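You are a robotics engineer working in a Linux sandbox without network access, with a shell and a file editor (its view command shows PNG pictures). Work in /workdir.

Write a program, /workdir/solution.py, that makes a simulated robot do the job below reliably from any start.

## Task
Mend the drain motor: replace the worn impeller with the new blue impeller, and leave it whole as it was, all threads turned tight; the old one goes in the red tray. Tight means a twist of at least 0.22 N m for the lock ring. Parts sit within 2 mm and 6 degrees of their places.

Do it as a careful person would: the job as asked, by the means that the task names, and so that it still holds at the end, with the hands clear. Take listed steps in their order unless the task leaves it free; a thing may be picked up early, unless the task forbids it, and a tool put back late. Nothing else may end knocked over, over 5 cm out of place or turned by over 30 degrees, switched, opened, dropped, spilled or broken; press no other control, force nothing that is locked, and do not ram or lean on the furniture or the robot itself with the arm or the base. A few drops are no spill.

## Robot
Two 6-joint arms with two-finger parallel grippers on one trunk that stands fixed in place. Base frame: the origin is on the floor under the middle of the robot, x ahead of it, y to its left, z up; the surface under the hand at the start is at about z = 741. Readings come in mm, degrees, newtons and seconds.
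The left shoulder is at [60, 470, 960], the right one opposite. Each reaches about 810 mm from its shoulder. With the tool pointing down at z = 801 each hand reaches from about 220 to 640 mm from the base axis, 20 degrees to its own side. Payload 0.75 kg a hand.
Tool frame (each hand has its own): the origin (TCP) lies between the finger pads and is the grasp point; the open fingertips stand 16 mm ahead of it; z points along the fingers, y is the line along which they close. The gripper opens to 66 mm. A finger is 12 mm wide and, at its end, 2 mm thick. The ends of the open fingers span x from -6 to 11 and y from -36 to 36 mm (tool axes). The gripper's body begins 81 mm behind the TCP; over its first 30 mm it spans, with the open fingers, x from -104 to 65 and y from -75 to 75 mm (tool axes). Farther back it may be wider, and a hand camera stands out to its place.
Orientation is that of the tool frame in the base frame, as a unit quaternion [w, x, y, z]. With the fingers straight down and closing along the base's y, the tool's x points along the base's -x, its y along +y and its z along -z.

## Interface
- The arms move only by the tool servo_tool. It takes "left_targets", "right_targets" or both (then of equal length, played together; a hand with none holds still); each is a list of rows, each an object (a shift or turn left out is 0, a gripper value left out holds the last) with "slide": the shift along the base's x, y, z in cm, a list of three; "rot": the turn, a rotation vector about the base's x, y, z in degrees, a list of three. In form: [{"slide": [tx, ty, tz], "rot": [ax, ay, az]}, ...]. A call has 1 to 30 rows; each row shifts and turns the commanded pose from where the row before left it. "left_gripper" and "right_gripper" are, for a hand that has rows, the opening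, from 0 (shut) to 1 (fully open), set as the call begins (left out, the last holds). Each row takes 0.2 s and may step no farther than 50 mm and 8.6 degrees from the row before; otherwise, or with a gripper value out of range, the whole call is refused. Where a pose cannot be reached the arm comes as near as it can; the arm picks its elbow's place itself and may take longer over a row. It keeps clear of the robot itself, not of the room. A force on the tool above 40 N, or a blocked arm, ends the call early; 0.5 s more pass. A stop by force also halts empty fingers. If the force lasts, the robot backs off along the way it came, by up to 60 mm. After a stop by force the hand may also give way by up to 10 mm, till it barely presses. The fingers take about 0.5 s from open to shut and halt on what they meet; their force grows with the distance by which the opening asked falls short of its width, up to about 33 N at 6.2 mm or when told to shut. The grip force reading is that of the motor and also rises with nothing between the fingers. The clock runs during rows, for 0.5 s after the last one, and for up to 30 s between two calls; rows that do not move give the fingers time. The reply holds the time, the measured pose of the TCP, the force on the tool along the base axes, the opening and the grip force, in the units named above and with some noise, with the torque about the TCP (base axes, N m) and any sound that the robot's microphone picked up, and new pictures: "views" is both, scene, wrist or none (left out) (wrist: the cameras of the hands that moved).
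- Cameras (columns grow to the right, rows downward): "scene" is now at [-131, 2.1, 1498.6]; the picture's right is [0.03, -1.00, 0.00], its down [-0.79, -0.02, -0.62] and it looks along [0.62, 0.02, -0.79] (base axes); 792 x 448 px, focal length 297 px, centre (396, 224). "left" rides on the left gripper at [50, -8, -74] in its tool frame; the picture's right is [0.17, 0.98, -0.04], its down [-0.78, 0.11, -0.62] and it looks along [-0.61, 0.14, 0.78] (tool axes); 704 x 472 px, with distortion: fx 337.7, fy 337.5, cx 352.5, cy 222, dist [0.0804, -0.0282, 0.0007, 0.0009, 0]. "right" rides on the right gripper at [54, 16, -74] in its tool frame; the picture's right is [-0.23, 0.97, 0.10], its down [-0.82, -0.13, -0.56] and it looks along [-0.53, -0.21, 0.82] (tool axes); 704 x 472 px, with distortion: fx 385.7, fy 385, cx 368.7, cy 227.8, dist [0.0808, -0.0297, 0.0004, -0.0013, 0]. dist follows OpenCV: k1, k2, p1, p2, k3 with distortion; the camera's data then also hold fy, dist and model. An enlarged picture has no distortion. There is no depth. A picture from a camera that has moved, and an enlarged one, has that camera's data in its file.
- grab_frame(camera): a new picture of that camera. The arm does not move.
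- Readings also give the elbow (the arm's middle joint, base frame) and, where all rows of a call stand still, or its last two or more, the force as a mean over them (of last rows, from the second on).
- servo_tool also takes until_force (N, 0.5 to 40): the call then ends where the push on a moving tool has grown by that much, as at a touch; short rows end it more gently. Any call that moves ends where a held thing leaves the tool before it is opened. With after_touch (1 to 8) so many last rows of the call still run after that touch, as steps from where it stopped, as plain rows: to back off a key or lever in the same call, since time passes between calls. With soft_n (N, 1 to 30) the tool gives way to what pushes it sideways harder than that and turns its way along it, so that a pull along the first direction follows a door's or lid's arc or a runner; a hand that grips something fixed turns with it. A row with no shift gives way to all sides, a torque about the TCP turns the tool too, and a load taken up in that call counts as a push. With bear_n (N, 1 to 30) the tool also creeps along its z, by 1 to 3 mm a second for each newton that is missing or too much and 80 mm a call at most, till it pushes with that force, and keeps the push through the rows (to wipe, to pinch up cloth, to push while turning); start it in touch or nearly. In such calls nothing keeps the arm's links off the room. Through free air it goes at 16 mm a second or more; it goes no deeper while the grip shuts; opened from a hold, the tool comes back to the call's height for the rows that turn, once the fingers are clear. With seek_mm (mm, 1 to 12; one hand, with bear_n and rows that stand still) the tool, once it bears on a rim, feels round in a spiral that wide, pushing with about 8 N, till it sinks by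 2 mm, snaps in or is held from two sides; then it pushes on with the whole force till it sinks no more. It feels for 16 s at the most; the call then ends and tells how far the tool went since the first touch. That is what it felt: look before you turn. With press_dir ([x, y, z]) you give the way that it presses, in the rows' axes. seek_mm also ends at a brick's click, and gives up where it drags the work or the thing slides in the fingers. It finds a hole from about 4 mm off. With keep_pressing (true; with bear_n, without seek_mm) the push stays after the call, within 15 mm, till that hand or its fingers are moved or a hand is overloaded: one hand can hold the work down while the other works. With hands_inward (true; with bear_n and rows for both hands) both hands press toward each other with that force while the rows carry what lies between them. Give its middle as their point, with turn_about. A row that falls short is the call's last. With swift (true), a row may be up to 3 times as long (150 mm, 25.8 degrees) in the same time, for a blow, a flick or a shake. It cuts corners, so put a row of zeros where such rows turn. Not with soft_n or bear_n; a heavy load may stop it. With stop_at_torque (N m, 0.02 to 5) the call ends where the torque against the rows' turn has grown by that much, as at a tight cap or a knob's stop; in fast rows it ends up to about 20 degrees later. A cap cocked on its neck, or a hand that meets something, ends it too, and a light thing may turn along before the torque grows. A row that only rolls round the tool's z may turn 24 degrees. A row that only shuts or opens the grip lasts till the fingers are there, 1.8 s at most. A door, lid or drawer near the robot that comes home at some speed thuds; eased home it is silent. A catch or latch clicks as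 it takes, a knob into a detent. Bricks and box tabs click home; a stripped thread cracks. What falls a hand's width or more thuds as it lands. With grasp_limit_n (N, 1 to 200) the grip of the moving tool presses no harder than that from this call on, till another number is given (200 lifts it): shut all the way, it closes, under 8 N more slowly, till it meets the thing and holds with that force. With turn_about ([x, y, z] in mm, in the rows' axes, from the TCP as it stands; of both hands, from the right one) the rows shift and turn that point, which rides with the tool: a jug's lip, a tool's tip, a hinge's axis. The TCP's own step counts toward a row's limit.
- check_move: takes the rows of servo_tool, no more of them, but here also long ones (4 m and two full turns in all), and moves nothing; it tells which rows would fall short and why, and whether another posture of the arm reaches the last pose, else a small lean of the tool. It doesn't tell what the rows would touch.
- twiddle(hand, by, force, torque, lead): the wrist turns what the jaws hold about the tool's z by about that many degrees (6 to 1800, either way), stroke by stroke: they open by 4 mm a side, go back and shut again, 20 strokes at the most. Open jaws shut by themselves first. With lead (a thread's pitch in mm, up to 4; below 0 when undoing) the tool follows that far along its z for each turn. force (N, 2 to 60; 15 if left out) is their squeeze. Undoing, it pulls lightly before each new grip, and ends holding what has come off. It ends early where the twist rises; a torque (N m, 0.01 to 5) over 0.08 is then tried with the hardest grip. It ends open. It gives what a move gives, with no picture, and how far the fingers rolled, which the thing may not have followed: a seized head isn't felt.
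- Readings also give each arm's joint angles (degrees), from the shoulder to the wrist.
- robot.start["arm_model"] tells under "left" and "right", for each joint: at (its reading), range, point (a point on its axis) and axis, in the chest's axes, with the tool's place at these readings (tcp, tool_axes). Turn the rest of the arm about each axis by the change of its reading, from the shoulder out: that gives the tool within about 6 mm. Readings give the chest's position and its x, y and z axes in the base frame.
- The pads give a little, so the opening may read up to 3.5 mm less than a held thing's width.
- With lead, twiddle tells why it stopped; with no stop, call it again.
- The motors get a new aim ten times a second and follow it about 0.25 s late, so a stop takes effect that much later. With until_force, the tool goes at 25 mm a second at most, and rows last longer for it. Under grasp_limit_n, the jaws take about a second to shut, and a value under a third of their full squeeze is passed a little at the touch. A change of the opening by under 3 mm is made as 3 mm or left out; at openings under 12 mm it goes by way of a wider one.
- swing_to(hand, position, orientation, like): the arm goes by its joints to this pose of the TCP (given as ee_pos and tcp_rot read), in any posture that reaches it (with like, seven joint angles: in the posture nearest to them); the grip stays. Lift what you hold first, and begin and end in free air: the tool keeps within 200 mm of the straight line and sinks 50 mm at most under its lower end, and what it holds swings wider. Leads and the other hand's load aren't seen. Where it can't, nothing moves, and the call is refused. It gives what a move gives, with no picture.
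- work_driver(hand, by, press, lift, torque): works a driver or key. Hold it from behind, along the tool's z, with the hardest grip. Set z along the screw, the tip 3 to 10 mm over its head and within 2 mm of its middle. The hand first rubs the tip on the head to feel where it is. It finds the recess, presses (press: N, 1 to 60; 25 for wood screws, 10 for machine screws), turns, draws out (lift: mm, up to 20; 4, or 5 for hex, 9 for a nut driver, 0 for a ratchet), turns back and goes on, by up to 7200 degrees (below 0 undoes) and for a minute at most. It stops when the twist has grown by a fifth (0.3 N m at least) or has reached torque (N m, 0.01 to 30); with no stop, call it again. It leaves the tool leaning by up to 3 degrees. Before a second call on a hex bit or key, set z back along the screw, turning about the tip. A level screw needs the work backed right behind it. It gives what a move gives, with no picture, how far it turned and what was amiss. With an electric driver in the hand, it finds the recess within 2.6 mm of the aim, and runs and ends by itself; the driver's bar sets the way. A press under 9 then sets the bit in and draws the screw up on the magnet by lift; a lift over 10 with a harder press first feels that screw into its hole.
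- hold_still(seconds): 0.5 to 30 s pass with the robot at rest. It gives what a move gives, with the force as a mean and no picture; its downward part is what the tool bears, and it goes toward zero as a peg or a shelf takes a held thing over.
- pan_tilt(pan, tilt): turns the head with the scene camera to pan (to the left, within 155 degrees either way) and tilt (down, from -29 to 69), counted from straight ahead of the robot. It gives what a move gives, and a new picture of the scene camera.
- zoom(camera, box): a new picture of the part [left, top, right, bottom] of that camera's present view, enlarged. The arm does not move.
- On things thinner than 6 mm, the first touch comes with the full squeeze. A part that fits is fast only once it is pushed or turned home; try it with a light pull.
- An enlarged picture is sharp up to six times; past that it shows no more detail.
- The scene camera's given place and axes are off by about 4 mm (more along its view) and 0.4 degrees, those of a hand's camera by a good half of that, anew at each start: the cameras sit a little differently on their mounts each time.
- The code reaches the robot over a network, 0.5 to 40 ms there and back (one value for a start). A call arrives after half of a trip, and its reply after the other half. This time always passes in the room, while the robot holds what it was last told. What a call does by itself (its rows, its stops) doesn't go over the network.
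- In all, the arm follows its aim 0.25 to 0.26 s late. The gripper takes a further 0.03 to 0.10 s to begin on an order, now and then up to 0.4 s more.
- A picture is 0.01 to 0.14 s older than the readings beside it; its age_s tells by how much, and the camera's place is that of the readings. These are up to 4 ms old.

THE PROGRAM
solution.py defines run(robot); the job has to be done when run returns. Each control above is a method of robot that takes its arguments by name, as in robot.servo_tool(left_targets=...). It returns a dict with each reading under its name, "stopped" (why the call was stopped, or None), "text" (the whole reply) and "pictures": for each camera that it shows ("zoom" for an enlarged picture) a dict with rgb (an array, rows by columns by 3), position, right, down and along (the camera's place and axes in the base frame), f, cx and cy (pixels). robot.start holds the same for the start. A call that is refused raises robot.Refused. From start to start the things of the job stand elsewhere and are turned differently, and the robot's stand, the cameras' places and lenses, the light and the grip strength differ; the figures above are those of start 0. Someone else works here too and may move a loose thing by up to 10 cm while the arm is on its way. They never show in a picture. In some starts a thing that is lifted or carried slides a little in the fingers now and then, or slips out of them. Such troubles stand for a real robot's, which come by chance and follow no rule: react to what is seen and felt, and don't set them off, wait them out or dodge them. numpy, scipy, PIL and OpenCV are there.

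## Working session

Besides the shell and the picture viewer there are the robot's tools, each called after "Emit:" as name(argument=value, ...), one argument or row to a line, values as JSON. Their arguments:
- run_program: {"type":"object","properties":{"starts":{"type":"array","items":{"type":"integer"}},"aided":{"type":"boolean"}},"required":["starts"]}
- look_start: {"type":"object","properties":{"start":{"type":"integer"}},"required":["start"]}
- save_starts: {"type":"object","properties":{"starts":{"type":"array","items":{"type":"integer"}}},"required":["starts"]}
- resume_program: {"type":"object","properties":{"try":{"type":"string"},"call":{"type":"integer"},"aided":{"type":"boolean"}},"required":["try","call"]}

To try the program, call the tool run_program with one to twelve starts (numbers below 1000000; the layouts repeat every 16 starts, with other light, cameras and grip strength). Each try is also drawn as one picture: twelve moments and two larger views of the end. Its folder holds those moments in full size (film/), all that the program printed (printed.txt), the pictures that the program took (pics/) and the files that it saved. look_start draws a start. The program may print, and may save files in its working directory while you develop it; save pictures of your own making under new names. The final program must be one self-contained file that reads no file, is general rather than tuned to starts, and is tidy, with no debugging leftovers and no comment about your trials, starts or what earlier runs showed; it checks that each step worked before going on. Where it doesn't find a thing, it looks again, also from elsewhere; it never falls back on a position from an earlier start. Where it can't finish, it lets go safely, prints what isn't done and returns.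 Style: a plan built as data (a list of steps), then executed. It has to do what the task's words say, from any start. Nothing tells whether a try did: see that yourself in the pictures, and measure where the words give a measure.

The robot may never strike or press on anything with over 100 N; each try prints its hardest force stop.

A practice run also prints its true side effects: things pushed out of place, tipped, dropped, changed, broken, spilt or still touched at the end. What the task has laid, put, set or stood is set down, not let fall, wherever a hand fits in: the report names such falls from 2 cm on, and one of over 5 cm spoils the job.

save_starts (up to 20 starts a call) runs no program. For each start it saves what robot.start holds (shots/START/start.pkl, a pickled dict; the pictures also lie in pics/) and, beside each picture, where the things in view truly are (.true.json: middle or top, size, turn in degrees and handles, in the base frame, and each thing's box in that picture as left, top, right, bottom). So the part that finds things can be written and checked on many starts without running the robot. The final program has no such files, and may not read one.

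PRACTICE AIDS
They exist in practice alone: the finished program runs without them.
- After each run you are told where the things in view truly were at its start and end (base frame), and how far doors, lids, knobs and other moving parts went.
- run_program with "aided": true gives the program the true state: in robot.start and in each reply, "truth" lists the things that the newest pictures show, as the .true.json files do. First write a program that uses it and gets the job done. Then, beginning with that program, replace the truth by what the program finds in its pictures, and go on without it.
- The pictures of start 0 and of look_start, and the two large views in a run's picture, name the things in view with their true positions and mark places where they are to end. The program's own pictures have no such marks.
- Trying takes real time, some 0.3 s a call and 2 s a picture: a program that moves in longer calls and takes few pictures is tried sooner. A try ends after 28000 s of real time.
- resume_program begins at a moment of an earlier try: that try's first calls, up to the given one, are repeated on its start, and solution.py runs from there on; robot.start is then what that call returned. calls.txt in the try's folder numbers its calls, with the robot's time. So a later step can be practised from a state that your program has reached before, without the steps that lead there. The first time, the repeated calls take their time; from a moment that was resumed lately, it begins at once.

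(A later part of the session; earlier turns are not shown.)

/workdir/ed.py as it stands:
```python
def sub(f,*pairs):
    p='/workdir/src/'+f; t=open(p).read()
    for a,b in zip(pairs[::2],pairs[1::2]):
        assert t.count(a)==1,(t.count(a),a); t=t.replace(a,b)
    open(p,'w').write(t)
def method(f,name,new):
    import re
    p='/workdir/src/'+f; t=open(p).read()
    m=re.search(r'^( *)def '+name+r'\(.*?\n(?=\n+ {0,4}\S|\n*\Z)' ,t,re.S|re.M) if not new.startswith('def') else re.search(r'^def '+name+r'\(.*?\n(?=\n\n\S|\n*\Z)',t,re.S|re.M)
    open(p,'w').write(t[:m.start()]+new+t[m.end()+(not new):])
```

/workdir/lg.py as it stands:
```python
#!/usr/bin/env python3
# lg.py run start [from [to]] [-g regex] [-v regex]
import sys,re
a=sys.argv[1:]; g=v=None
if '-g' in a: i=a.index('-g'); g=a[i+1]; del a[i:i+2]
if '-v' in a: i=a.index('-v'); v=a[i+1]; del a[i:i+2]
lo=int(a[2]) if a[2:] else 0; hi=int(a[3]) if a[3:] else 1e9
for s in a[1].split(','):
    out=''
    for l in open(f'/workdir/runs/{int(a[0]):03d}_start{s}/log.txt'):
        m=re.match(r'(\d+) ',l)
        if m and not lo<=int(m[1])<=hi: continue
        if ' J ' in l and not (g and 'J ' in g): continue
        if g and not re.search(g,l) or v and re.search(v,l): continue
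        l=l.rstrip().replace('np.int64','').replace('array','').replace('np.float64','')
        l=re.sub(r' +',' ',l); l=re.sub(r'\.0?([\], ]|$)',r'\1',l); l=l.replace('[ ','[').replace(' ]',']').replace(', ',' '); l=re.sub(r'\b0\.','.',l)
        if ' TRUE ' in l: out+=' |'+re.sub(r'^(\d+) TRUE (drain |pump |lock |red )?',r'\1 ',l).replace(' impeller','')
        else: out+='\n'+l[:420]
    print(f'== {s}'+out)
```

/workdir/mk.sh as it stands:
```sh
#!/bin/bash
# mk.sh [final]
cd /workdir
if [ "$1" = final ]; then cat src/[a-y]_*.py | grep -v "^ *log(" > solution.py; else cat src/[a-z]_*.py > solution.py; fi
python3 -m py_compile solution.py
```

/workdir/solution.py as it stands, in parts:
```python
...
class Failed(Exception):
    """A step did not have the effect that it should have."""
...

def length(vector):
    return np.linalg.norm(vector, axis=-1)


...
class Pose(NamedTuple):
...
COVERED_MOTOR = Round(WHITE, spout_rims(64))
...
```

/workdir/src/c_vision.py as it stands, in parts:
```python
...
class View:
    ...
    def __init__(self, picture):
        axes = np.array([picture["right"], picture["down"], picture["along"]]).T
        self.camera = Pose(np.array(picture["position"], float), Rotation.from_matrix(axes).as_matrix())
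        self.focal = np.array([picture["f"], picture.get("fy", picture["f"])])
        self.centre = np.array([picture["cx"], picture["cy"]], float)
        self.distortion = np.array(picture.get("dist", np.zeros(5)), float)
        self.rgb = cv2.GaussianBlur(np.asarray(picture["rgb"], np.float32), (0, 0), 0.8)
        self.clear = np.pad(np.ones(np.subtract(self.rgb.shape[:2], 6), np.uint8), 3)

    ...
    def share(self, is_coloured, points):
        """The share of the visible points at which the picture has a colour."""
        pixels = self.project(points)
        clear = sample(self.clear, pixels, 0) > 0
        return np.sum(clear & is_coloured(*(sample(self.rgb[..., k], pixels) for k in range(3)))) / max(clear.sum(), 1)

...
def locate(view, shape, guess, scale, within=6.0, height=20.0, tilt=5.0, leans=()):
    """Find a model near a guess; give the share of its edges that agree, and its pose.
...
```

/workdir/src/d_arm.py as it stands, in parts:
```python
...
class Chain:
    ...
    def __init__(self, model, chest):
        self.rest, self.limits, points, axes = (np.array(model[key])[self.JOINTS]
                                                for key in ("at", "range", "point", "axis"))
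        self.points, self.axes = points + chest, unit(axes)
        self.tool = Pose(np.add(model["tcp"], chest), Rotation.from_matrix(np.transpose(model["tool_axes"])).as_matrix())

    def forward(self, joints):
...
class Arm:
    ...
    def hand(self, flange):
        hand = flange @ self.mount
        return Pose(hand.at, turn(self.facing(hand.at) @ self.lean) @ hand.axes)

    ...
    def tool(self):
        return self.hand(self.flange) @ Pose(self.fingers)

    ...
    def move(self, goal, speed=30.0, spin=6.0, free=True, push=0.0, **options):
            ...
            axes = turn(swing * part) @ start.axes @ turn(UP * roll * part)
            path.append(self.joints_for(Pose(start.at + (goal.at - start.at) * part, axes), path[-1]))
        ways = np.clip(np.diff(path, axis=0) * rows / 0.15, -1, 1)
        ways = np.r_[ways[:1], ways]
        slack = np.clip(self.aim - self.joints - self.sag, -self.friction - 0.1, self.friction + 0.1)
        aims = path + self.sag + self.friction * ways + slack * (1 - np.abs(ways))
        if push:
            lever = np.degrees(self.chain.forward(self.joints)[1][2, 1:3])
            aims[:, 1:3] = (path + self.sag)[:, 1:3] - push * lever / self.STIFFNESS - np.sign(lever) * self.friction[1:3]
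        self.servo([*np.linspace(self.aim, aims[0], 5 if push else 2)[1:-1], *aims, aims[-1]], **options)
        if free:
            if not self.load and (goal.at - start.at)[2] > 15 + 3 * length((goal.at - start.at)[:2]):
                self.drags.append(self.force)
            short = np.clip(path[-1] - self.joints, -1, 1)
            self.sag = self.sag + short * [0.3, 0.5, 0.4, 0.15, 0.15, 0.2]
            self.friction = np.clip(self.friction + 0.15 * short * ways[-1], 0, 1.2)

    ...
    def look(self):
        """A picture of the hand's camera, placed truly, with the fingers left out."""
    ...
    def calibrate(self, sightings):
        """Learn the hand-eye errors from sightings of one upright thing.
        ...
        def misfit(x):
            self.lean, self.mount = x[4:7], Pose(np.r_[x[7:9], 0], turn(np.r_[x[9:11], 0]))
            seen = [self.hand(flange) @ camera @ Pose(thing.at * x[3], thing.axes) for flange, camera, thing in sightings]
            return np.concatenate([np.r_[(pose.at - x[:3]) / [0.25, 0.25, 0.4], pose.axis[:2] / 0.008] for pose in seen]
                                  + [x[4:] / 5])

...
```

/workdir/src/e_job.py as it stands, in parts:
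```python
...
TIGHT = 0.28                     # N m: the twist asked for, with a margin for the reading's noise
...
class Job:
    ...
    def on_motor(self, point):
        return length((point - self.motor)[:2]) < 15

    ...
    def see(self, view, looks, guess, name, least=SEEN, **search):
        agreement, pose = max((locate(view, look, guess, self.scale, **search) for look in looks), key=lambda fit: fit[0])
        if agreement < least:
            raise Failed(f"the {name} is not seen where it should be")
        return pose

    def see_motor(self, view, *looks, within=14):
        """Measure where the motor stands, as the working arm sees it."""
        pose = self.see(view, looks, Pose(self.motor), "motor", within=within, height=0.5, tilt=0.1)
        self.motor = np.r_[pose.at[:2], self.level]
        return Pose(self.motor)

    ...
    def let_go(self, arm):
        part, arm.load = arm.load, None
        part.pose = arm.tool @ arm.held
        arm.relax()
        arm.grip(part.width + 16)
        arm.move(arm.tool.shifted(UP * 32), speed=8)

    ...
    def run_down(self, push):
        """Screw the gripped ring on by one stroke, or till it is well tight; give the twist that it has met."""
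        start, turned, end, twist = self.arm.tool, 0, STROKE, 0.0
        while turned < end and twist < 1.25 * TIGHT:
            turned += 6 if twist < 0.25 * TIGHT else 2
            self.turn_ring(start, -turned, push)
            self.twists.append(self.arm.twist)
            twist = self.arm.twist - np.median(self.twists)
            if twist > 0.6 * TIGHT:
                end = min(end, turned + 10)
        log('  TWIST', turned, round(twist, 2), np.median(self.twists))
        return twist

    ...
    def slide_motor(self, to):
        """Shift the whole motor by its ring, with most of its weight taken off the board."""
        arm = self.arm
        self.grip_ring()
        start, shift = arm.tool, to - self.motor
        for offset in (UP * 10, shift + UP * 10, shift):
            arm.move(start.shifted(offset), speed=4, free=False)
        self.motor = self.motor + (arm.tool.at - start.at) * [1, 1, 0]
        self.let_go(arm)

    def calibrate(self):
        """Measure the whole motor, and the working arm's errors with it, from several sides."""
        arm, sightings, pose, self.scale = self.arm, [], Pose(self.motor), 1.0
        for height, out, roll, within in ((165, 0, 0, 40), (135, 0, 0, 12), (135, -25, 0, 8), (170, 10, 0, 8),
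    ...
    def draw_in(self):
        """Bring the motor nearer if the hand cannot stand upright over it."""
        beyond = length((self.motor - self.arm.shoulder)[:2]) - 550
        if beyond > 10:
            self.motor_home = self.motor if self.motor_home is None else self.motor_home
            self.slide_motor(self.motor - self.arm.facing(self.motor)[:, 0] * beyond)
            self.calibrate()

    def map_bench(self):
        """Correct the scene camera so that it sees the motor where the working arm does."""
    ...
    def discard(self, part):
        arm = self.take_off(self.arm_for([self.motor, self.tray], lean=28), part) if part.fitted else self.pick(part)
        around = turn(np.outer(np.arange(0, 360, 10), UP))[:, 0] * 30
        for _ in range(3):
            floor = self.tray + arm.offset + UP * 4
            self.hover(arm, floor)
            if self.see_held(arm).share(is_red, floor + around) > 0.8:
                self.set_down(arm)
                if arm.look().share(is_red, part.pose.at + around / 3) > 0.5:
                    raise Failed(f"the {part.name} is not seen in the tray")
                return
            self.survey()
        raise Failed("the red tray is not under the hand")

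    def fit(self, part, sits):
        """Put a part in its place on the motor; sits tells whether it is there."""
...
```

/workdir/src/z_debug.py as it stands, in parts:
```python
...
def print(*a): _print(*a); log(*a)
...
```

```bash
cd /workdir && cat > /tmp/e7.py <<'EOF'
from ed import *
sub('d_arm.py',
"""        self.tool = Pose(np.add(model["tcp"], chest), Rotation.from_matrix(np.transpose(model["tool_axes"])).as_matrix())
""","""        self.tool = Pose(np.add(model["tcp"], chest), frame(model["tool_axes"]))
""",
"""            seen = [self.hand(flange) @ camera @ Pose(thing.at * x[3], thing.axes) for flange, camera, thing in sightings]
""","""            seen = [self.hand(flange) @ camera @ Pose(thing.at * x[3], thing.axes)
                    for flange, camera, thing in sightings]
""")
sub('a_head.py','''def length(vector):''','''def frame(axes):
    """Rotation matrix nearest to three given axes."""
    return Rotation.from_matrix(np.transpose(axes)).as_matrix()


def length(vector):''')
sub('c_vision.py',
"""        axes = np.array([picture["right"], picture["down"], picture["along"]]).T
        self.camera = Pose(np.array(picture["position"], float), Rotation.from_matrix(axes).as_matrix())
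""","""        axes = frame([picture["right"], picture["down"], picture["along"]])
        self.camera = Pose(np.array(picture["position"], float), axes)
""")
sub('d_arm.py',
"""            aims[:, 1:3] = (path + self.sag)[:, 1:3] - push * lever / self.STIFFNESS - np.sign(lever) * self.friction[1:3]
""","""            lead = push * lever / self.STIFFNESS + np.sign(lever) * self.friction[1:3]
            aims[:, 1:3] = (path + self.sag)[:, 1:3] - lead
""")
sub('e_job.py',
"""        agreement, pose = max((locate(view, look, guess, self.scale, **search) for look in looks), key=lambda fit: fit[0])
""","""        fits = [locate(view, look, guess, self.scale, **search) for look in looks]
        agreement, pose = max(fits, key=lambda fit: fit[0])
""",
"""[:, 0] * beyond)
            self.calibrate()
""","""[:, 0] * beyond)
        if self.motor_home is not None:
            self.calibrate()
""",
"""                if arm.look().share(is_red, part.pose.at + around / 3) > 0.5:
""","""                view, place = arm.look(), part.pose.at
                if view.share(is_red, place + around / 3) > 0.5 or view.share(is_red, place + around) < 0.35:
""",
"turned += 6 if twist < 0.25 * TIGHT else 2","turned += 6 if turned and twist < 0.25 * TIGHT else 2",
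"""        self.motor = self.motor + (arm.tool.at - start.at) * [1, 1, 0]
        self.let_go(arm)
""","""        self.motor = self.motor + (arm.tool.at - start.at) * [1, 1, 0]
        self.let_go(arm)
        self.see_motor(arm.look(), COVERED_MOTOR)
        if not self.on_motor(to):
            raise Failed("the motor has not followed the hand")
""")
EOF
PYTHONPATH=. python3 /tmp/e7.py && ./mk.sh final && awk 'length>120{print FNR": "length}' solution.py; cp solution.py dev/final_v1.py
```

```text
(no output)
```

Emit:
run_program(
  starts=[108,103],
)

```text
start 108: the program ran to its end; ended at 871 s after 587 calls; force stops 1, the hardest at 40 N; side effects: none; picture: runs/044_start108/film.png
truly, at the start (base frame, mm): drain motor middle [425.0, 3.0, 783.0], turned -89.0 degrees; blue impeller middle [471.0, -171.0, 765.0], turned 171.0 degrees; pump cover middle [425.0, 3.0, 830.0], turned -89.0 degrees; lock ring middle [425.0, 3.0, 816.0], turned -89.0 degrees; scrap top [370.0, -128.0, 753.0], turned -32.0 degrees; red tray middle [370.0, -128.0, 760.0], turned -32.0 degrees; drain motor parts board middle [384.0, 4.0, 748.0], turned -92.0 degrees; drain motor leaflet middle [666.0, -31.0, 871.0], turned -95.0 degrees
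truly, at the end (base frame, mm): drain motor middle [396.0, 38.0, 783.0], turned -92.0 degrees; blue impeller middle [396.0, 37.0, 815.0], turned 167.0 degrees; pump cover middle [321.0, 155.0, 769.0], turned -96.0 degrees; lock ring middle [460.0, 158.0, 757.0], turned 126.0 degrees; worn impeller middle [376.0, -128.0, 769.0], turned -87.0 degrees; scrap top [370.0, -128.0, 753.0], turned -32.0 degrees; red tray middle [370.0, -128.0, 760.0], turned -32.0 degrees
Trouble in 'put the lock ring back': the left arm stopped in row 3 (left hand): the force on the tool passed its limit at 40 N (the readings are from after the stop); the commanded pose is now the measured one
Trouble in 'put the lock ring back': the motor is not seen where it should be
Trouble in 'put the lock ring back': the motor is not seen where it should be
Trouble in 'put the lock ring back': the motor is not seen where it should be
Trouble in 'put the lock ring back': the motor is not seen where it should be
Not done: put the lock ring back; turn the lock ring tight; leave the motor in its place, with the hands clear

start 103: the program ran to its end; ended at 501 s after 305 calls; force stops 0; side effects: none; picture: runs/044_start103/film.png
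truly, at the start (base frame, mm): drain motor middle [408.0, 80.0, 788.0], turned -73.0 degrees; blue impeller middle [558.0, 50.0, 766.0], turned -22.0 degrees; pump cover middle [408.0, 80.0, 835.0], turned -73.0 degrees; lock ring middle [408.0, 80.0, 821.0], turned -73.0 degrees; scrap top [366.0, -63.0, 758.0], turned -10.0 degrees; red tray middle [366.0, -63.0, 765.0], turned -10.0 degrees; drain motor parts board middle [412.0, 116.0, 753.0], turned -99.0 degrees; drain motor leaflet middle [724.0, 63.0, 876.0], turned -106.0 degrees
truly, at the end (base frame, mm): drain motor middle [408.0, 80.0, 788.0], turned -73.0 degrees; blue impeller middle [559.0, 50.0, 766.0], turned -22.0 degrees; pump cover middle [457.0, 199.0, 772.0], turned -142.0 degrees; lock ring middle [381.0, 207.0, 762.0], turned 156.0 degrees; worn impeller middle [408.0, 80.0, 820.0], turned -73.0 degrees; scrap top [366.0, -63.0, 758.0], turned -10.0 degrees; drain motor parts board middle [412.0, 116.0, 753.0], turned -99.0 degrees
Trouble in 'lift off the pump cover and set it aside': the left arm stopped in row 6 (left hand): the held thing left the tool; the commanded pose is now the measured one
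Trouble in 'lift off the pump cover and set it aside': the pump cover is nowhere to be seen
Trouble in 'lift off the pump cover and set it aside': the pump cover is nowhere to be seen
Trouble in 'lift off the pump cover and set it aside': the pump cover is nowhere to be seen
Trouble in 'lift off the pump cover and set it aside': the pump cover is nowhere to be seen
Not done: lift off the pump cover and set it aside; lay the worn impeller in the red tray; push the blue impeller onto the shaft; put the pump cover back; put the lock ring back; turn the lock ring tight; leave the motor in its place, with the hands clear
```

```bash
cd /workdir && cat mont.py | head -20; ls runs/044_start103/pics | grep png | tr '\n' ' '; echo; ls runs/044_start108/pics | grep png | tr '\n' ' '; head -c 600 runs/044_start103/calls.txt; grep -n -i "left the tool\|force" runs/044_start10*/calls.txt | cut -c1-200 | head
```

```text
import sys
from PIL import Image, ImageDraw
# usage: mont.py out cols scale files...
out,cols,sc=sys.argv[1],int(sys.argv[2]),float(sys.argv[3])
fs=sys.argv[4:]
ims=[Image.open(f).convert('RGB') for f in fs]
ims=[i.resize((int(i.width*sc),int(i.height*sc)),Image.LANCZOS) for i in ims]
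w=max(i.width for i in ims);h=max(i.height for i in ims)
rows=(len(ims)+cols-1)//cols
W=Image.new('RGB',(w*cols,h*rows))
for k,i in enumerate(ims):
    ImageDraw.Draw(i).text((2,2),'/'.join(fs[k].split('/')[-3:]).replace('/pics','')[-34:],fill=(255,255,0))
    W.paste(i,((k%cols)*w,(k//cols)*h))
W.save(out)
000_left.png 000_right.png 000_scene.png 006_scene.png 007_zoom.png 012_left.png 014_left.png 016_left.png 020_left.png 023_left.png 027_left.png 032_scene.png 033_zoom.png 034_scene.png 035_zoom.png 041_left.png 060_left.png 079_left.png 095_left.png 119_left.png 139_left.png 162_left.png 179_left.png 192_scene.png 193_zoom.png 197_left.png 201_left.png 206_scene.png 207_zoom.png 211_left.png 215_scene.png 216_zoom.png 220_left.png 227_scene.png 228_zoom.png 232_left.png 236_left.png 240_scene.png 241_zoom.png 245_left.png 249_scene.png 250_zoom.png 254_left.png 261_scene.png 262_zoom.png 266_left.png 270_left.png 274_scene.png 275_zoom.png 279_left.png 283_scene.png 284_zoom.png 288_left.png 295_scene.png 296_zoom.png 300_left.png 304_left.png 308_scene.png 309_zoom.png 313_left.png 317_scene.png 318_zoom.png 322_left.png 329_scene.png 330_zoom.png 334_left.png 
000_left.png 000_right.png 000_scene.png 006_scene.png 007_zoom.png 013_left.png 015_left.png 018_left.png 021_left.png 024_left.png 028_left.png 031_left.png 055_left.png 058_left.png 061_left.png 063_left.png 066_left.png 069_left.png 073_left.png 078_scene.png 079_zoom.png 080_scene.png 081_zoom.png 089_left.png 105_left.png 123_left.png 138_left.png 159_left.png 172_left.png 192_left.png 205_left.png 225_left.png 240_left.png 245_left.png 259_left.png 263_scene.png 264_zoom.png 268_right.png 270_right.png 274_scene.png 275_zoom.png 279_left.png 281_left.png 288_left.png 307_left.png 309_left.png 317_left.png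 322_left.png 361_left.png 366_left.png 368_left.png 373_left.png 378_left.png 404_left.png 410_left.png 412_left.png 417_left.png 422_left.png 427_left.png 447_scene.png 448_zoom.png 464_left.png 468_left.png 470_left.png 477_left.png 482_left.png 489_scene.png 490_zoom.png 506_left.png 510_left.png 512_left.png 519_left.png 524_left.png 531_scene.png 532_zoom.png 549_left.png 553_left.png 555_left.png 561_left.png 566_left.png 573_scene.png 574_zoom.png 591_left.png 595_left.png 597_left.png 602_left.png 608_left.png 615_scene.png 616_zoom.png 632_left.png 1 0.8 s swing_to
2 3.3 s servo_tool
3 4.1 s swing_to
4 7.0 s servo_tool
5 8.3 s pan_tilt
6 8.4 s zoom
7 9.3 s swing_to
8 12.9 s servo_tool
9 14.0 s servo_tool
10 14.1 s grab_frame
11 16.1 s servo_tool
12 16.2 s grab_frame
13 17.9 s servo_tool
14 17.9 s grab_frame
15 19.7 s servo_tool
16 21.2 s servo_tool
17 21.3 s grab_frame
18 26.2 s servo_tool
19 26.3 s grab_frame
20 31.2 s servo_tool
21 35.5 s servo_tool
22 35.5 s grab_frame
23 37.2 s servo_tool
24 38.0 s swing_to
25 44.0 s servo_tool
26 45.0 s pan_tilt
27 45.0 s zoom
28 46.3 s pan_tilt
29 46.4 s zoom
30 47.2 s swing_to
31 51.0 s servo_tool
```

View /workdir/runs/044_start103/film.png

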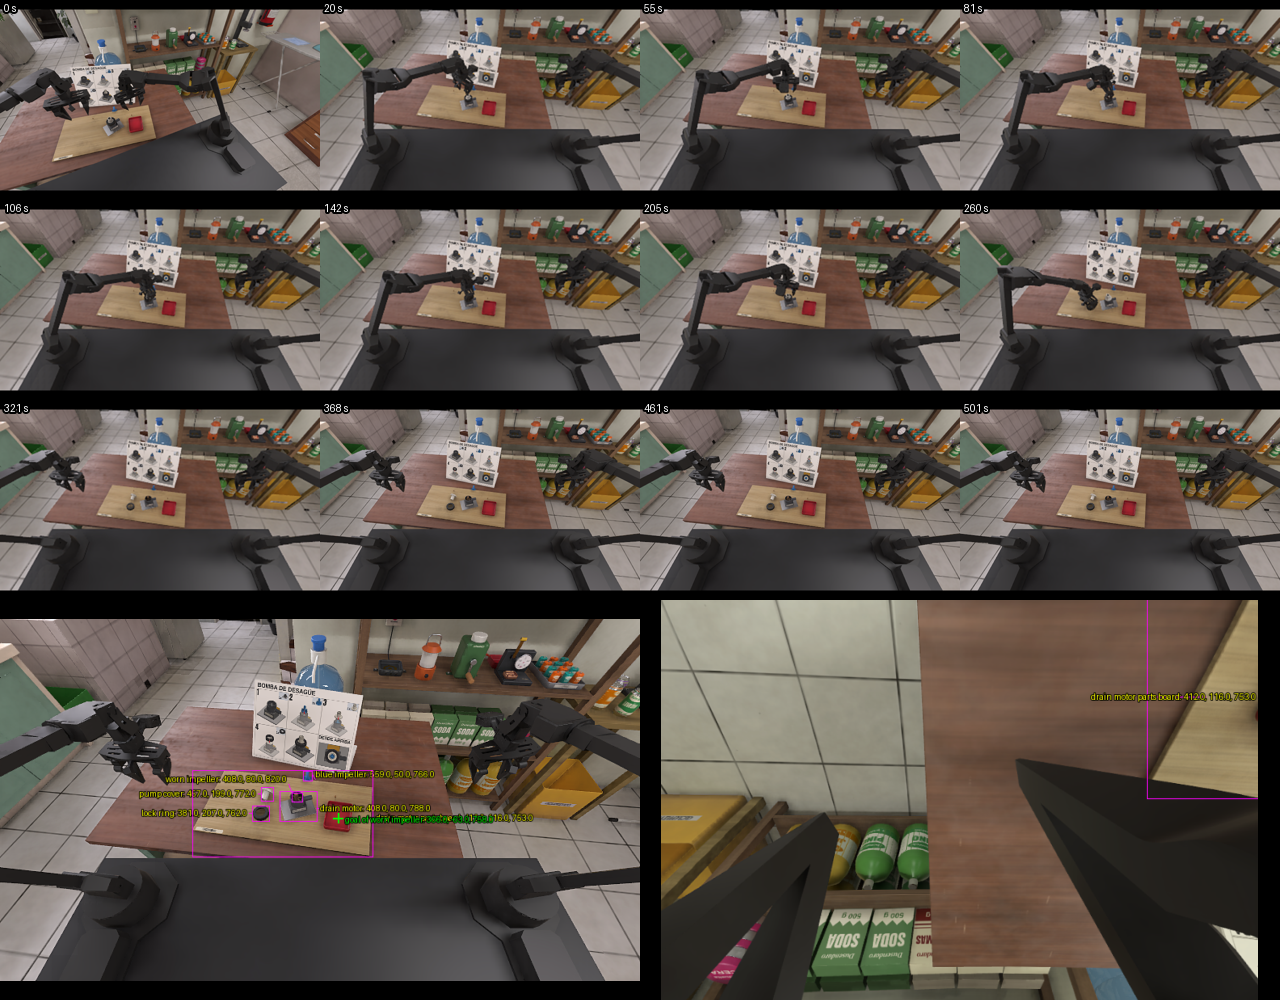

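```bash
cd /workdir && A=runs/044_start103/pics; B=runs/044_start108/pics; python3 mont.py pics/m.png 4 0.52 $A/179_left.png $A/201_left.png $A/211_left.png $B/404_left.png $B/417_left.png $B/427_left.png $B/464_left.png $B/470_left.png
```

```text
(no output)
```

View /workdir/pics/m.png

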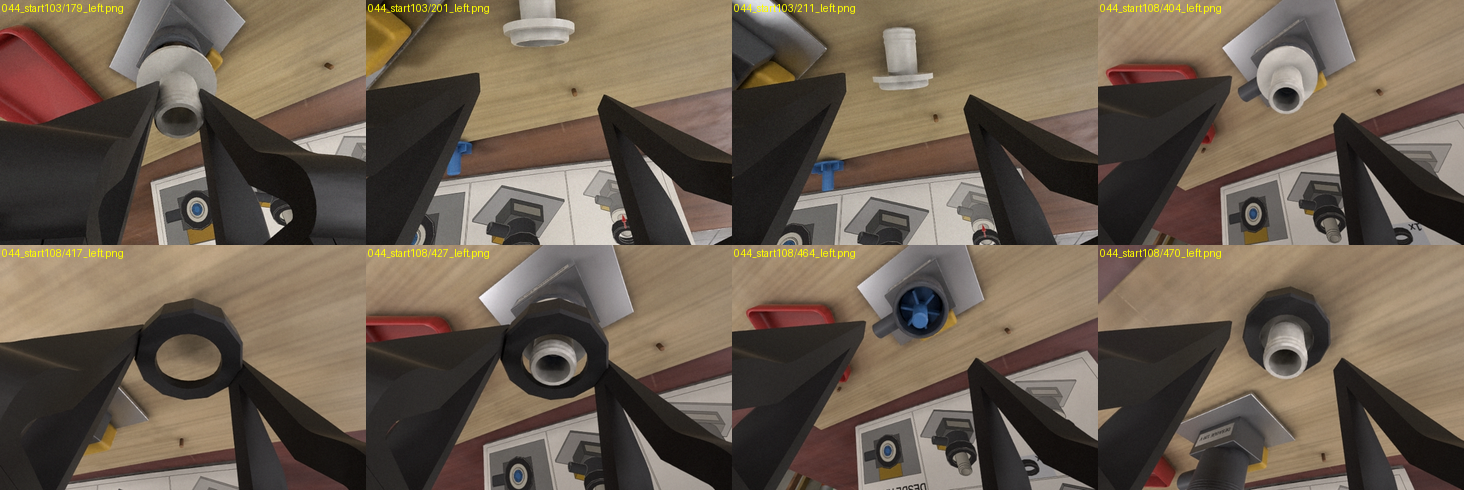

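```bash
cd /workdir && ./mk.sh
```

```text
(no output)
```

Emit:
run_program(
  starts=[108,103],
  aided=true,
)

```text
start 108: the program ran to its end; ended at 1102 s after 671 calls; force stops 0; side effects: none; picture: runs/045_start108/film.png
truly, at the start (base frame, mm): drain motor middle [425.0, 3.0, 783.0], turned -89.0 degrees; blue impeller middle [471.0, -171.0, 765.0], turned 171.0 degrees; pump cover middle [425.0, 3.0, 830.0], turned -89.0 degrees; lock ring middle [425.0, 3.0, 816.0], turned -89.0 degrees; scrap top [370.0, -128.0, 753.0], turned -32.0 degrees; red tray middle [370.0, -128.0, 760.0], turned -32.0 degrees; drain motor parts board middle [384.0, 4.0, 748.0], turned -92.0 degrees; drain motor leaflet middle [666.0, -31.0, 871.0], turned -95.0 degrees
truly, at the end (base frame, mm): drain motor middle [422.0, 6.0, 783.0], turned -92.0 degrees; blue impeller middle [422.0, 5.0, 815.0], turned -151.0 degrees; pump cover middle [422.0, 6.0, 830.0], turned -83.0 degrees; lock ring middle [422.0, 6.0, 816.0], turned 82.0 degrees; worn impeller middle [373.0, -129.0, 769.0], turned -90.0 degrees; scrap top [369.0, -127.0, 753.0], turned -32.0 degrees; red tray middle [369.0, -127.0, 760.0], turned -32.0 degrees
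The drain motor is mended.

start 103: the program ran to its end; ended at 1003 s after 589 calls; force stops 0; side effects: none; picture: runs/045_start103/film.png
truly, at the start (base frame, mm): drain motor middle [408.0, 80.0, 788.0], turned -73.0 degrees; blue impeller middle [558.0, 50.0, 766.0], turned -22.0 degrees; pump cover middle [408.0, 80.0, 835.0], turned -73.0 degrees; lock ring middle [408.0, 80.0, 821.0], turned -73.0 degrees; scrap top [366.0, -63.0, 758.0], turned -10.0 degrees; red tray middle [366.0, -63.0, 765.0], turned -10.0 degrees; drain motor parts board middle [412.0, 116.0, 753.0], turned -99.0 degrees; drain motor leaflet middle [724.0, 63.0, 876.0], turned -106.0 degrees
truly, at the end (base frame, mm): drain motor middle [406.0, 81.0, 788.0], turned -74.0 degrees; blue impeller middle [406.0, 80.0, 820.0], turned -32.0 degrees; pump cover middle [406.0, 80.0, 835.0], turned -73.0 degrees; lock ring middle [406.0, 81.0, 821.0], turned 118.0 degrees; worn impeller middle [364.0, -63.0, 774.0], turned -83.0 degrees; scrap top [365.0, -63.0, 758.0], turned -10.0 degrees; drain motor parts board middle [412.0, 116.0, 753.0], turned -99.0 degrees
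The drain motor is mended.
```

```bash
cd /workdir; ls runs | tail -4; grep -n "pan_tilt" runs/044_start108/calls.txt | cut -d: -f2 | tr '\n' ';'; echo; grep -n "pan_tilt" runs/044_start103/calls.txt | cut -d: -f2 | head -5 | tr '\n' ';'; echo; sed -n '385,416p' runs/044_start108/calls.txt | tr '\n' ';' | sed 's/servo_tool//g'; echo; sed -n '166,184p' runs/044_start103/calls.txt | tr '\n' ';' | sed 's/servo_tool//g'; echo; grep -l "passed its limit" runs/*/log.txt; grep -h "left the tool" runs/*/log.txt | grep Trouble | cut -c1-110
```

```text
044_start103
044_start108
045_start103
045_start108
5 7.8 s pan_tilt;64 100.8 s pan_tilt;66 102.1 s pan_tilt;227 404.1 s pan_tilt;238 418.7 s pan_tilt;404 624.5 s pan_tilt;445 679.0 s pan_tilt;486 733.8 s pan_tilt;527 788.9 s pan_tilt;568 844.2 s pan_tilt;
5 8.3 s pan_tilt;26 45.0 s pan_tilt;28 46.3 s pan_tilt;161 304.3 s pan_tilt;174 321.7 s pan_tilt;
385 600.8 s grab_frame;386 602.2 s ;387 603.1 s ;388 604.1 s ;389 605.0 s ;390 605.9 s ;391 606.9 s ;392 607.8 s ;393 608.9 s ;394 610.1 s ;395 611.2 s ;396 612.4 s ;397 613.5 s ;398 614.7 s ;399 617.1 s ;400 618.2 s ;401 619.5 s ;402 620.3 s swing_to;403 623.4 s ;404 624.5 s pan_tilt;405 624.5 s zoom;406 625.4 s swing_to;407 628.5 s ;408 630.2 s ;409 631.8 s ;410 632.9 s ;411 634.0 s ;412 635.2 s ;413 636.3 s ;414 637.4 s ;415 638.9 s ;416 640.9 s ;
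166 310.0 s grab_frame;167 311.1 s swing_to;168 313.0 s ;169 314.8 s ;170 314.8 s grab_frame;171 317.4 s ;172 318.1 s swing_to;173 320.7 s ;174 321.7 s pan_tilt;175 321.8 s zoom;176 322.7 s swing_to;177 325.9 s ;178 327.0 s ;179 327.0 s grab_frame;180 329.6 s ;181 330.4 s swing_to;182 333.0 s ;183 334.0 s pan_tilt;184 334.1 s zoom;
runs/022_start0/log.txt
runs/027_start0/log.txt
runs/033_start1/log.txt
runs/033_start6/log.txt
runs/033_start9/log.txt
137 Trouble in 'lift off the pump cover and set it aside': the left arm stopped in row 8 (left hand): the held
97 Trouble in 'unscrew the lock ring and set it aside': the left arm stopped in row 9 (left hand): the held th
159 Trouble in 'lay the worn impeller in the red tray': the left arm stopped in row 8 (left hand): the held th
231 Trouble in 'unscrew the lock ring and set it aside': the left arm stopped in row 6 (left hand): the held t
144 Trouble in 'lift off the pump cover and set it aside': the left arm stopped in row 8 (left hand): the held
209 Trouble in 'push the blue impeller onto the shaft': the right arm stopped in row 6 (right hand): the held 
```

```bash
cd /workdir && for s in 6 9; do n=$(grep "passed its limit" runs/033_start$s/log.txt | head -1 | cut -d' ' -f1); ./lg.py 33 $s $((n-6)) $((n+8)) -v 'Fingers|Trouble' | cut -c1-190; done; n=$(grep "STEP turn" runs/045_start108/log.txt | cut -d' ' -f1); ./lg.py 45 108 $((n-18)) $((n-3)) | cut -c1-170; for r in 037 038 040 041 042 045; do for d in runs/${r}_*; do awk '/STEP put the lock/{f=1} f&&/engage/{g=1} g&&/TRUE lock ring/{t=t" "int($NF)} f&&/HOME/{print substr(t,length(t)-13); exit}' $d/log.txt | tr -d ' '; done; done | tr '\n' ' '
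```

```text
== 6 |400 cover [420 73 835] -95 0 |400 ring [421 71 833] -152 0
400 move engage l [422.9 72.7 835.1] at [423.3 72.2 839.3] F 4 w 54 |401 blue [419 73 820] -168 0 |401 ring [421 71 831] -152 2
401 move engage l [422 73.8 832.1] at [423 72.2 837.8] F 9 w 54
401 PECK (0 0) [1.9 -.4 -1.4] |402 ring [420 73 838] -152 3
402 move engage l [422.1 73.8 844.2] at [422.7 73.3 844.3] F -4 w 54 |403 ring [419 73 838] -152 3
403 trim 1 [.6 -.5 5.1] [-.4 .1 5.2] |404 ring [419 74 835] -152 3
404 move engage l [422.3 73.7 841.4] at [421.3 74.5 841.6] F 1 w 54 |405 ring [420 72 832] -152 3
405 move engage l [422.9 73.2 838.4] at [422.9 72.9 838.7] F 0 w 54
406 TEXT stopped in row 3 (left hand): the force on the tool passed its limit at 40 N (the readings are from after the stop); the commanded pose is now the measured one |406 motor [421 73 78
410 move rise l [424.1 73.5 897.5] at [428 69.3 912.6] F -3 w 53.6 |412 ring [326 439 997] -110 1
412 move stand_aside l [330 441.8 1000] at [327.7 441 1001.9] F 1 w 53.6
== 9
250 move press_home l [328.3 181.6 855.8] at [327.8 182 859.9] F 13 w 0
251 move press_home l [328.6 181.1 852.8] at [327.9 181.9 859.9] F 16 w 0
252 move press_home l [328.8 180.7 849.8] at [327.9 182 860] F 23 w 0
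253 move press_home l [329 180.3 846.8] at [328 181.9 860] F 26 w 0 |254 blue [324 179 827] 54 0
254 move press_home l [329.2 179.9 843.8] at [328.1 181.9 859.9] F 29 w 0
255 move press_home l [329.3 179.6 840.8] at [328.1 181.9 860] F 32 w 0
256 TEXT stopped in row 3 (left hand): the force on the tool passed its limit at 42 N (the readings are from after the stop); the commanded pose is now the measured one
261 move rise l [328.8 180.4 909.5] at [329.7 178.4 917] F -2 w 25
263 move stand_aside l [330 441.7 1000] at [326.2 444.4 996.8] F -3 w 25
== 108 |383 ring [396 37 830] 113 0 |384 ring [397 37 830] 113 0 |385 ring [398 37 830] 113 0 |386 ring [396 37 831] 113 0 |387 ring [398 37 831] 113 0 |388 ring [396 36 
390 trim 10 [0 1.4 2] [-0 .6 2.8] |391 ring [398 37 828] 113 0
391 move engage l [399.3 39.8 840.2] at [400.2 40.3 840.4] F 0 w 54 |392 ring [397 37 825] 113 0
392 move engage l [399.3 39.8 837.2] at [399.4 40.6 837.6] F 1 w 54 |393 ring [397 37 823] 113 0
393 move engage l [399.3 39.8 834.2] at [399.5 40.2 835.5] F 1 w 54
393 PECK (0 0) [-.2 .4 -4.9] |394 ring [397 37 822] 113 0
394 move fit l [399.3 39.8 832.5] at [399.4 40.3 834.8] F 3 w 54
395 move fit l [399.3 39.5 829.5] at [399.5 40.3 834.8] F 6 w 54
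396 move fit l [399.2 39.2 826.5] at [399.5 40.3 834.7] F 10 w 54
396 HOME [-.3 .4 1.1]
1100 11000 1010 0000000 0000100 0000 0000000 111110 0000010 1111000 00000 00000 00000 1110111 1111110 11110 1100000 0000000 1101100 0000000 00000 0000000 00000 0000 0000 1000110 0000020 00000 000000 0000000 0000100 10000 0100 0000000 0000 0001100 1000000 
```

```bash
cd /workdir && cat > solution.py <<'EOF'
def show(r):
    print({k: r[k] for k in ('left_ee_pos', 'left_force', 'left_wrist_torque', 'left_gripper_width', 'stopped') if k in r})
    print([(t['name'][:10], t['centre'], t.get('tilt')) for t in r.get('truth') or [] if t['name'] in ('lock ring', 'pump cover', 'drain motor')])
def run(robot):
    show(robot.start)
    robot.grab_frame(camera='left')
    show(robot.hold_still(seconds=1))
EOF
```

```text
(no output)
```

Emit:
resume_program(
  try="044_start108",
  call=395,
  aided=true,
)

```text
start 108: the program ran to its end; ended at 613 s after 2 calls; force stops 0; side effects: dp ring is still touched; picture: runs/046_start108/film.png
truly, at the start (base frame, mm): drain motor middle [425.0, 3.0, 783.0], turned -89.0 degrees; blue impeller middle [471.0, -171.0, 765.0], turned 171.0 degrees; pump cover middle [425.0, 3.0, 830.0], turned -89.0 degrees; lock ring middle [425.0, 3.0, 816.0], turned -89.0 degrees; scrap top [370.0, -128.0, 753.0], turned -32.0 degrees; red tray middle [370.0, -128.0, 760.0], turned -32.0 degrees; drain motor parts board middle [384.0, 4.0, 748.0], turned -92.0 degrees; drain motor leaflet middle [666.0, -31.0, 871.0], turned -95.0 degrees
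truly, at the end (base frame, mm): drain motor middle [397.0, 37.0, 783.0], turned -91.0 degrees; pump cover middle [397.0, 36.0, 830.0], turned -91.0 degrees; lock ring middle [398.0, 36.0, 826.0], turned 113.0 degrees; worn impeller middle [376.0, -127.0, 769.0], turned -87.0 degrees; scrap top [370.0, -128.0, 753.0], turned -32.0 degrees; drain motor parts board middle [384.0, 4.0, 748.0], turned -92.0 degrees; red tray middle [370.0, -128.0, 760.0], turned -32.0 degrees; drain motor leaflet middle [666.0, -31.0, 871.0], turned -95.0 degrees
{'left_ee_pos': [400.6, 39.0, 837.0], 'left_force': [1.0, -0.9, 2.8], 'left_wrist_torque': [0.03, 0.05, 0.05], 'left_gripper_width': 53.8, 'stopped': None}
[('drain moto', [397.0, 37.0, 783.0], 0), ('pump cover', [397.0, 36.0, 830.0], 0), ('lock ring', [398.0, 36.0, 826.0], 0)]
{'left_ee_pos': [400.6, 39.0, 837.0], 'left_force': [0.8, -1.4, 1.2], 'left_wrist_torque': [0.0, 0.05, 0.03], 'left_gripper_width': 53.8, 'stopped': None}
[('drain moto', [397.0, 37.0, 783.0], 0), ('pump cover', [397.0, 36.0, 830.0], 0), ('lock ring', [398.0, 36.0, 826.0], 0)]
```

Emit:
resume_program(
  try="044_start108",
  call=394,
  aided=true,
)

```text
start 108: the program ran to its end; ended at 612 s after 2 calls; force stops 0; side effects: dp ring is still touched; picture: runs/047_start108/film.png
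truly, at the start (base frame, mm): drain motor middle [425.0, 3.0, 783.0], turned -89.0 degrees; blue impeller middle [471.0, -171.0, 765.0], turned 171.0 degrees; pump cover middle [425.0, 3.0, 830.0], turned -89.0 degrees; lock ring middle [425.0, 3.0, 816.0], turned -89.0 degrees; scrap top [370.0, -128.0, 753.0], turned -32.0 degrees; red tray middle [370.0, -128.0, 760.0], turned -32.0 degrees; drain motor parts board middle [384.0, 4.0, 748.0], turned -92.0 degrees; drain motor leaflet middle [666.0, -31.0, 871.0], turned -95.0 degrees
truly, at the end (base frame, mm): drain motor middle [397.0, 37.0, 783.0], turned -91.0 degrees; pump cover middle [397.0, 36.0, 830.0], turned -91.0 degrees; lock ring middle [398.0, 36.0, 829.0], turned 113.0 degrees; worn impeller middle [376.0, -127.0, 769.0], turned -87.0 degrees; scrap top [370.0, -128.0, 753.0], turned -32.0 degrees; drain motor parts board middle [384.0, 4.0, 748.0], turned -92.0 degrees; red tray middle [370.0, -128.0, 760.0], turned -32.0 degrees; drain motor leaflet middle [666.0, -31.0, 871.0], turned -95.0 degrees
{'left_ee_pos': [400.4, 39.1, 839.7], 'left_force': [1.2, -1.2, 2.6], 'left_wrist_torque': [0.03, 0.05, 0.07], 'left_gripper_width': 53.8, 'stopped': None}
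[('drain moto', [397.0, 37.0, 783.0], 0), ('pump cover', [397.0, 36.0, 830.0], 0), ('lock ring', [398.0, 36.0, 829.0], 0)]
{'left_ee_pos': [400.4, 39.1, 839.7], 'left_force': [1.0, -1.7, 1.0], 'left_wrist_torque': [0.0, 0.05, 0.05], 'left_gripper_width': 53.8, 'stopped': None}
[('drain moto', [397.0, 37.0, 783.0], 0), ('pump cover', [397.0, 36.0, 830.0], 0), ('lock ring', [398.0, 36.0, 829.0], 0)]
```

Emit:
resume_program(
  try="044_start108",
  call=396,
  aided=true,
)

```text
start 108: the program ran to its end; ended at 614 s after 2 calls; force stops 1, the hardest at 40 N; side effects: dp ring is still touched; picture: runs/048_start108/film.png
truly, at the start (base frame, mm): drain motor middle [425.0, 3.0, 783.0], turned -89.0 degrees; blue impeller middle [471.0, -171.0, 765.0], turned 171.0 degrees; pump cover middle [425.0, 3.0, 830.0], turned -89.0 degrees; lock ring middle [425.0, 3.0, 816.0], turned -89.0 degrees; scrap top [370.0, -128.0, 753.0], turned -32.0 degrees; red tray middle [370.0, -128.0, 760.0], turned -32.0 degrees; drain motor parts board middle [384.0, 4.0, 748.0], turned -92.0 degrees; drain motor leaflet middle [666.0, -31.0, 871.0], turned -95.0 degrees
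truly, at the end (base frame, mm): drain motor middle [396.0, 37.0, 783.0], turned -92.0 degrees; pump cover middle [396.0, 38.0, 830.0], turned -95.0 degrees; lock ring middle [397.0, 37.0, 822.0], turned 112.0 degrees; worn impeller middle [376.0, -127.0, 769.0], turned -87.0 degrees; scrap top [370.0, -128.0, 753.0], turned -32.0 degrees; drain motor parts board middle [384.0, 4.0, 748.0], turned -92.0 degrees; red tray middle [370.0, -128.0, 760.0], turned -32.0 degrees; drain motor leaflet middle [666.0, -31.0, 871.0], turned -95.0 degrees
{'left_ee_pos': [399.8, 39.9, 832.5], 'left_force': [2.1, -2.5, 3.3], 'left_wrist_torque': [-0.03, -0.37, -0.03], 'left_gripper_width': 53.8, 'stopped': 'stopped in row 3 (left hand): the force on the tool passed its limit at 40 N (the readings are from after the stop); the commanded pose is now the measured one'}
[('drain moto', [396.0, 38.0, 783.0], 0), ('pump cover', [396.0, 38.0, 830.0], 0), ('lock ring', [397.0, 38.0, 822.0], 0)]
{'left_ee_pos': [399.7, 39.8, 832.5], 'left_force': [2.0, -3.2, 0.4], 'left_wrist_torque': [0.05, -0.3, -0.03], 'left_gripper_width': 53.8, 'stopped': None}
[('drain moto', [396.0, 37.0, 783.0], 0), ('pump cover', [396.0, 38.0, 830.0], 0), ('lock ring', [397.0, 37.0, 822.0], 0)]
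```

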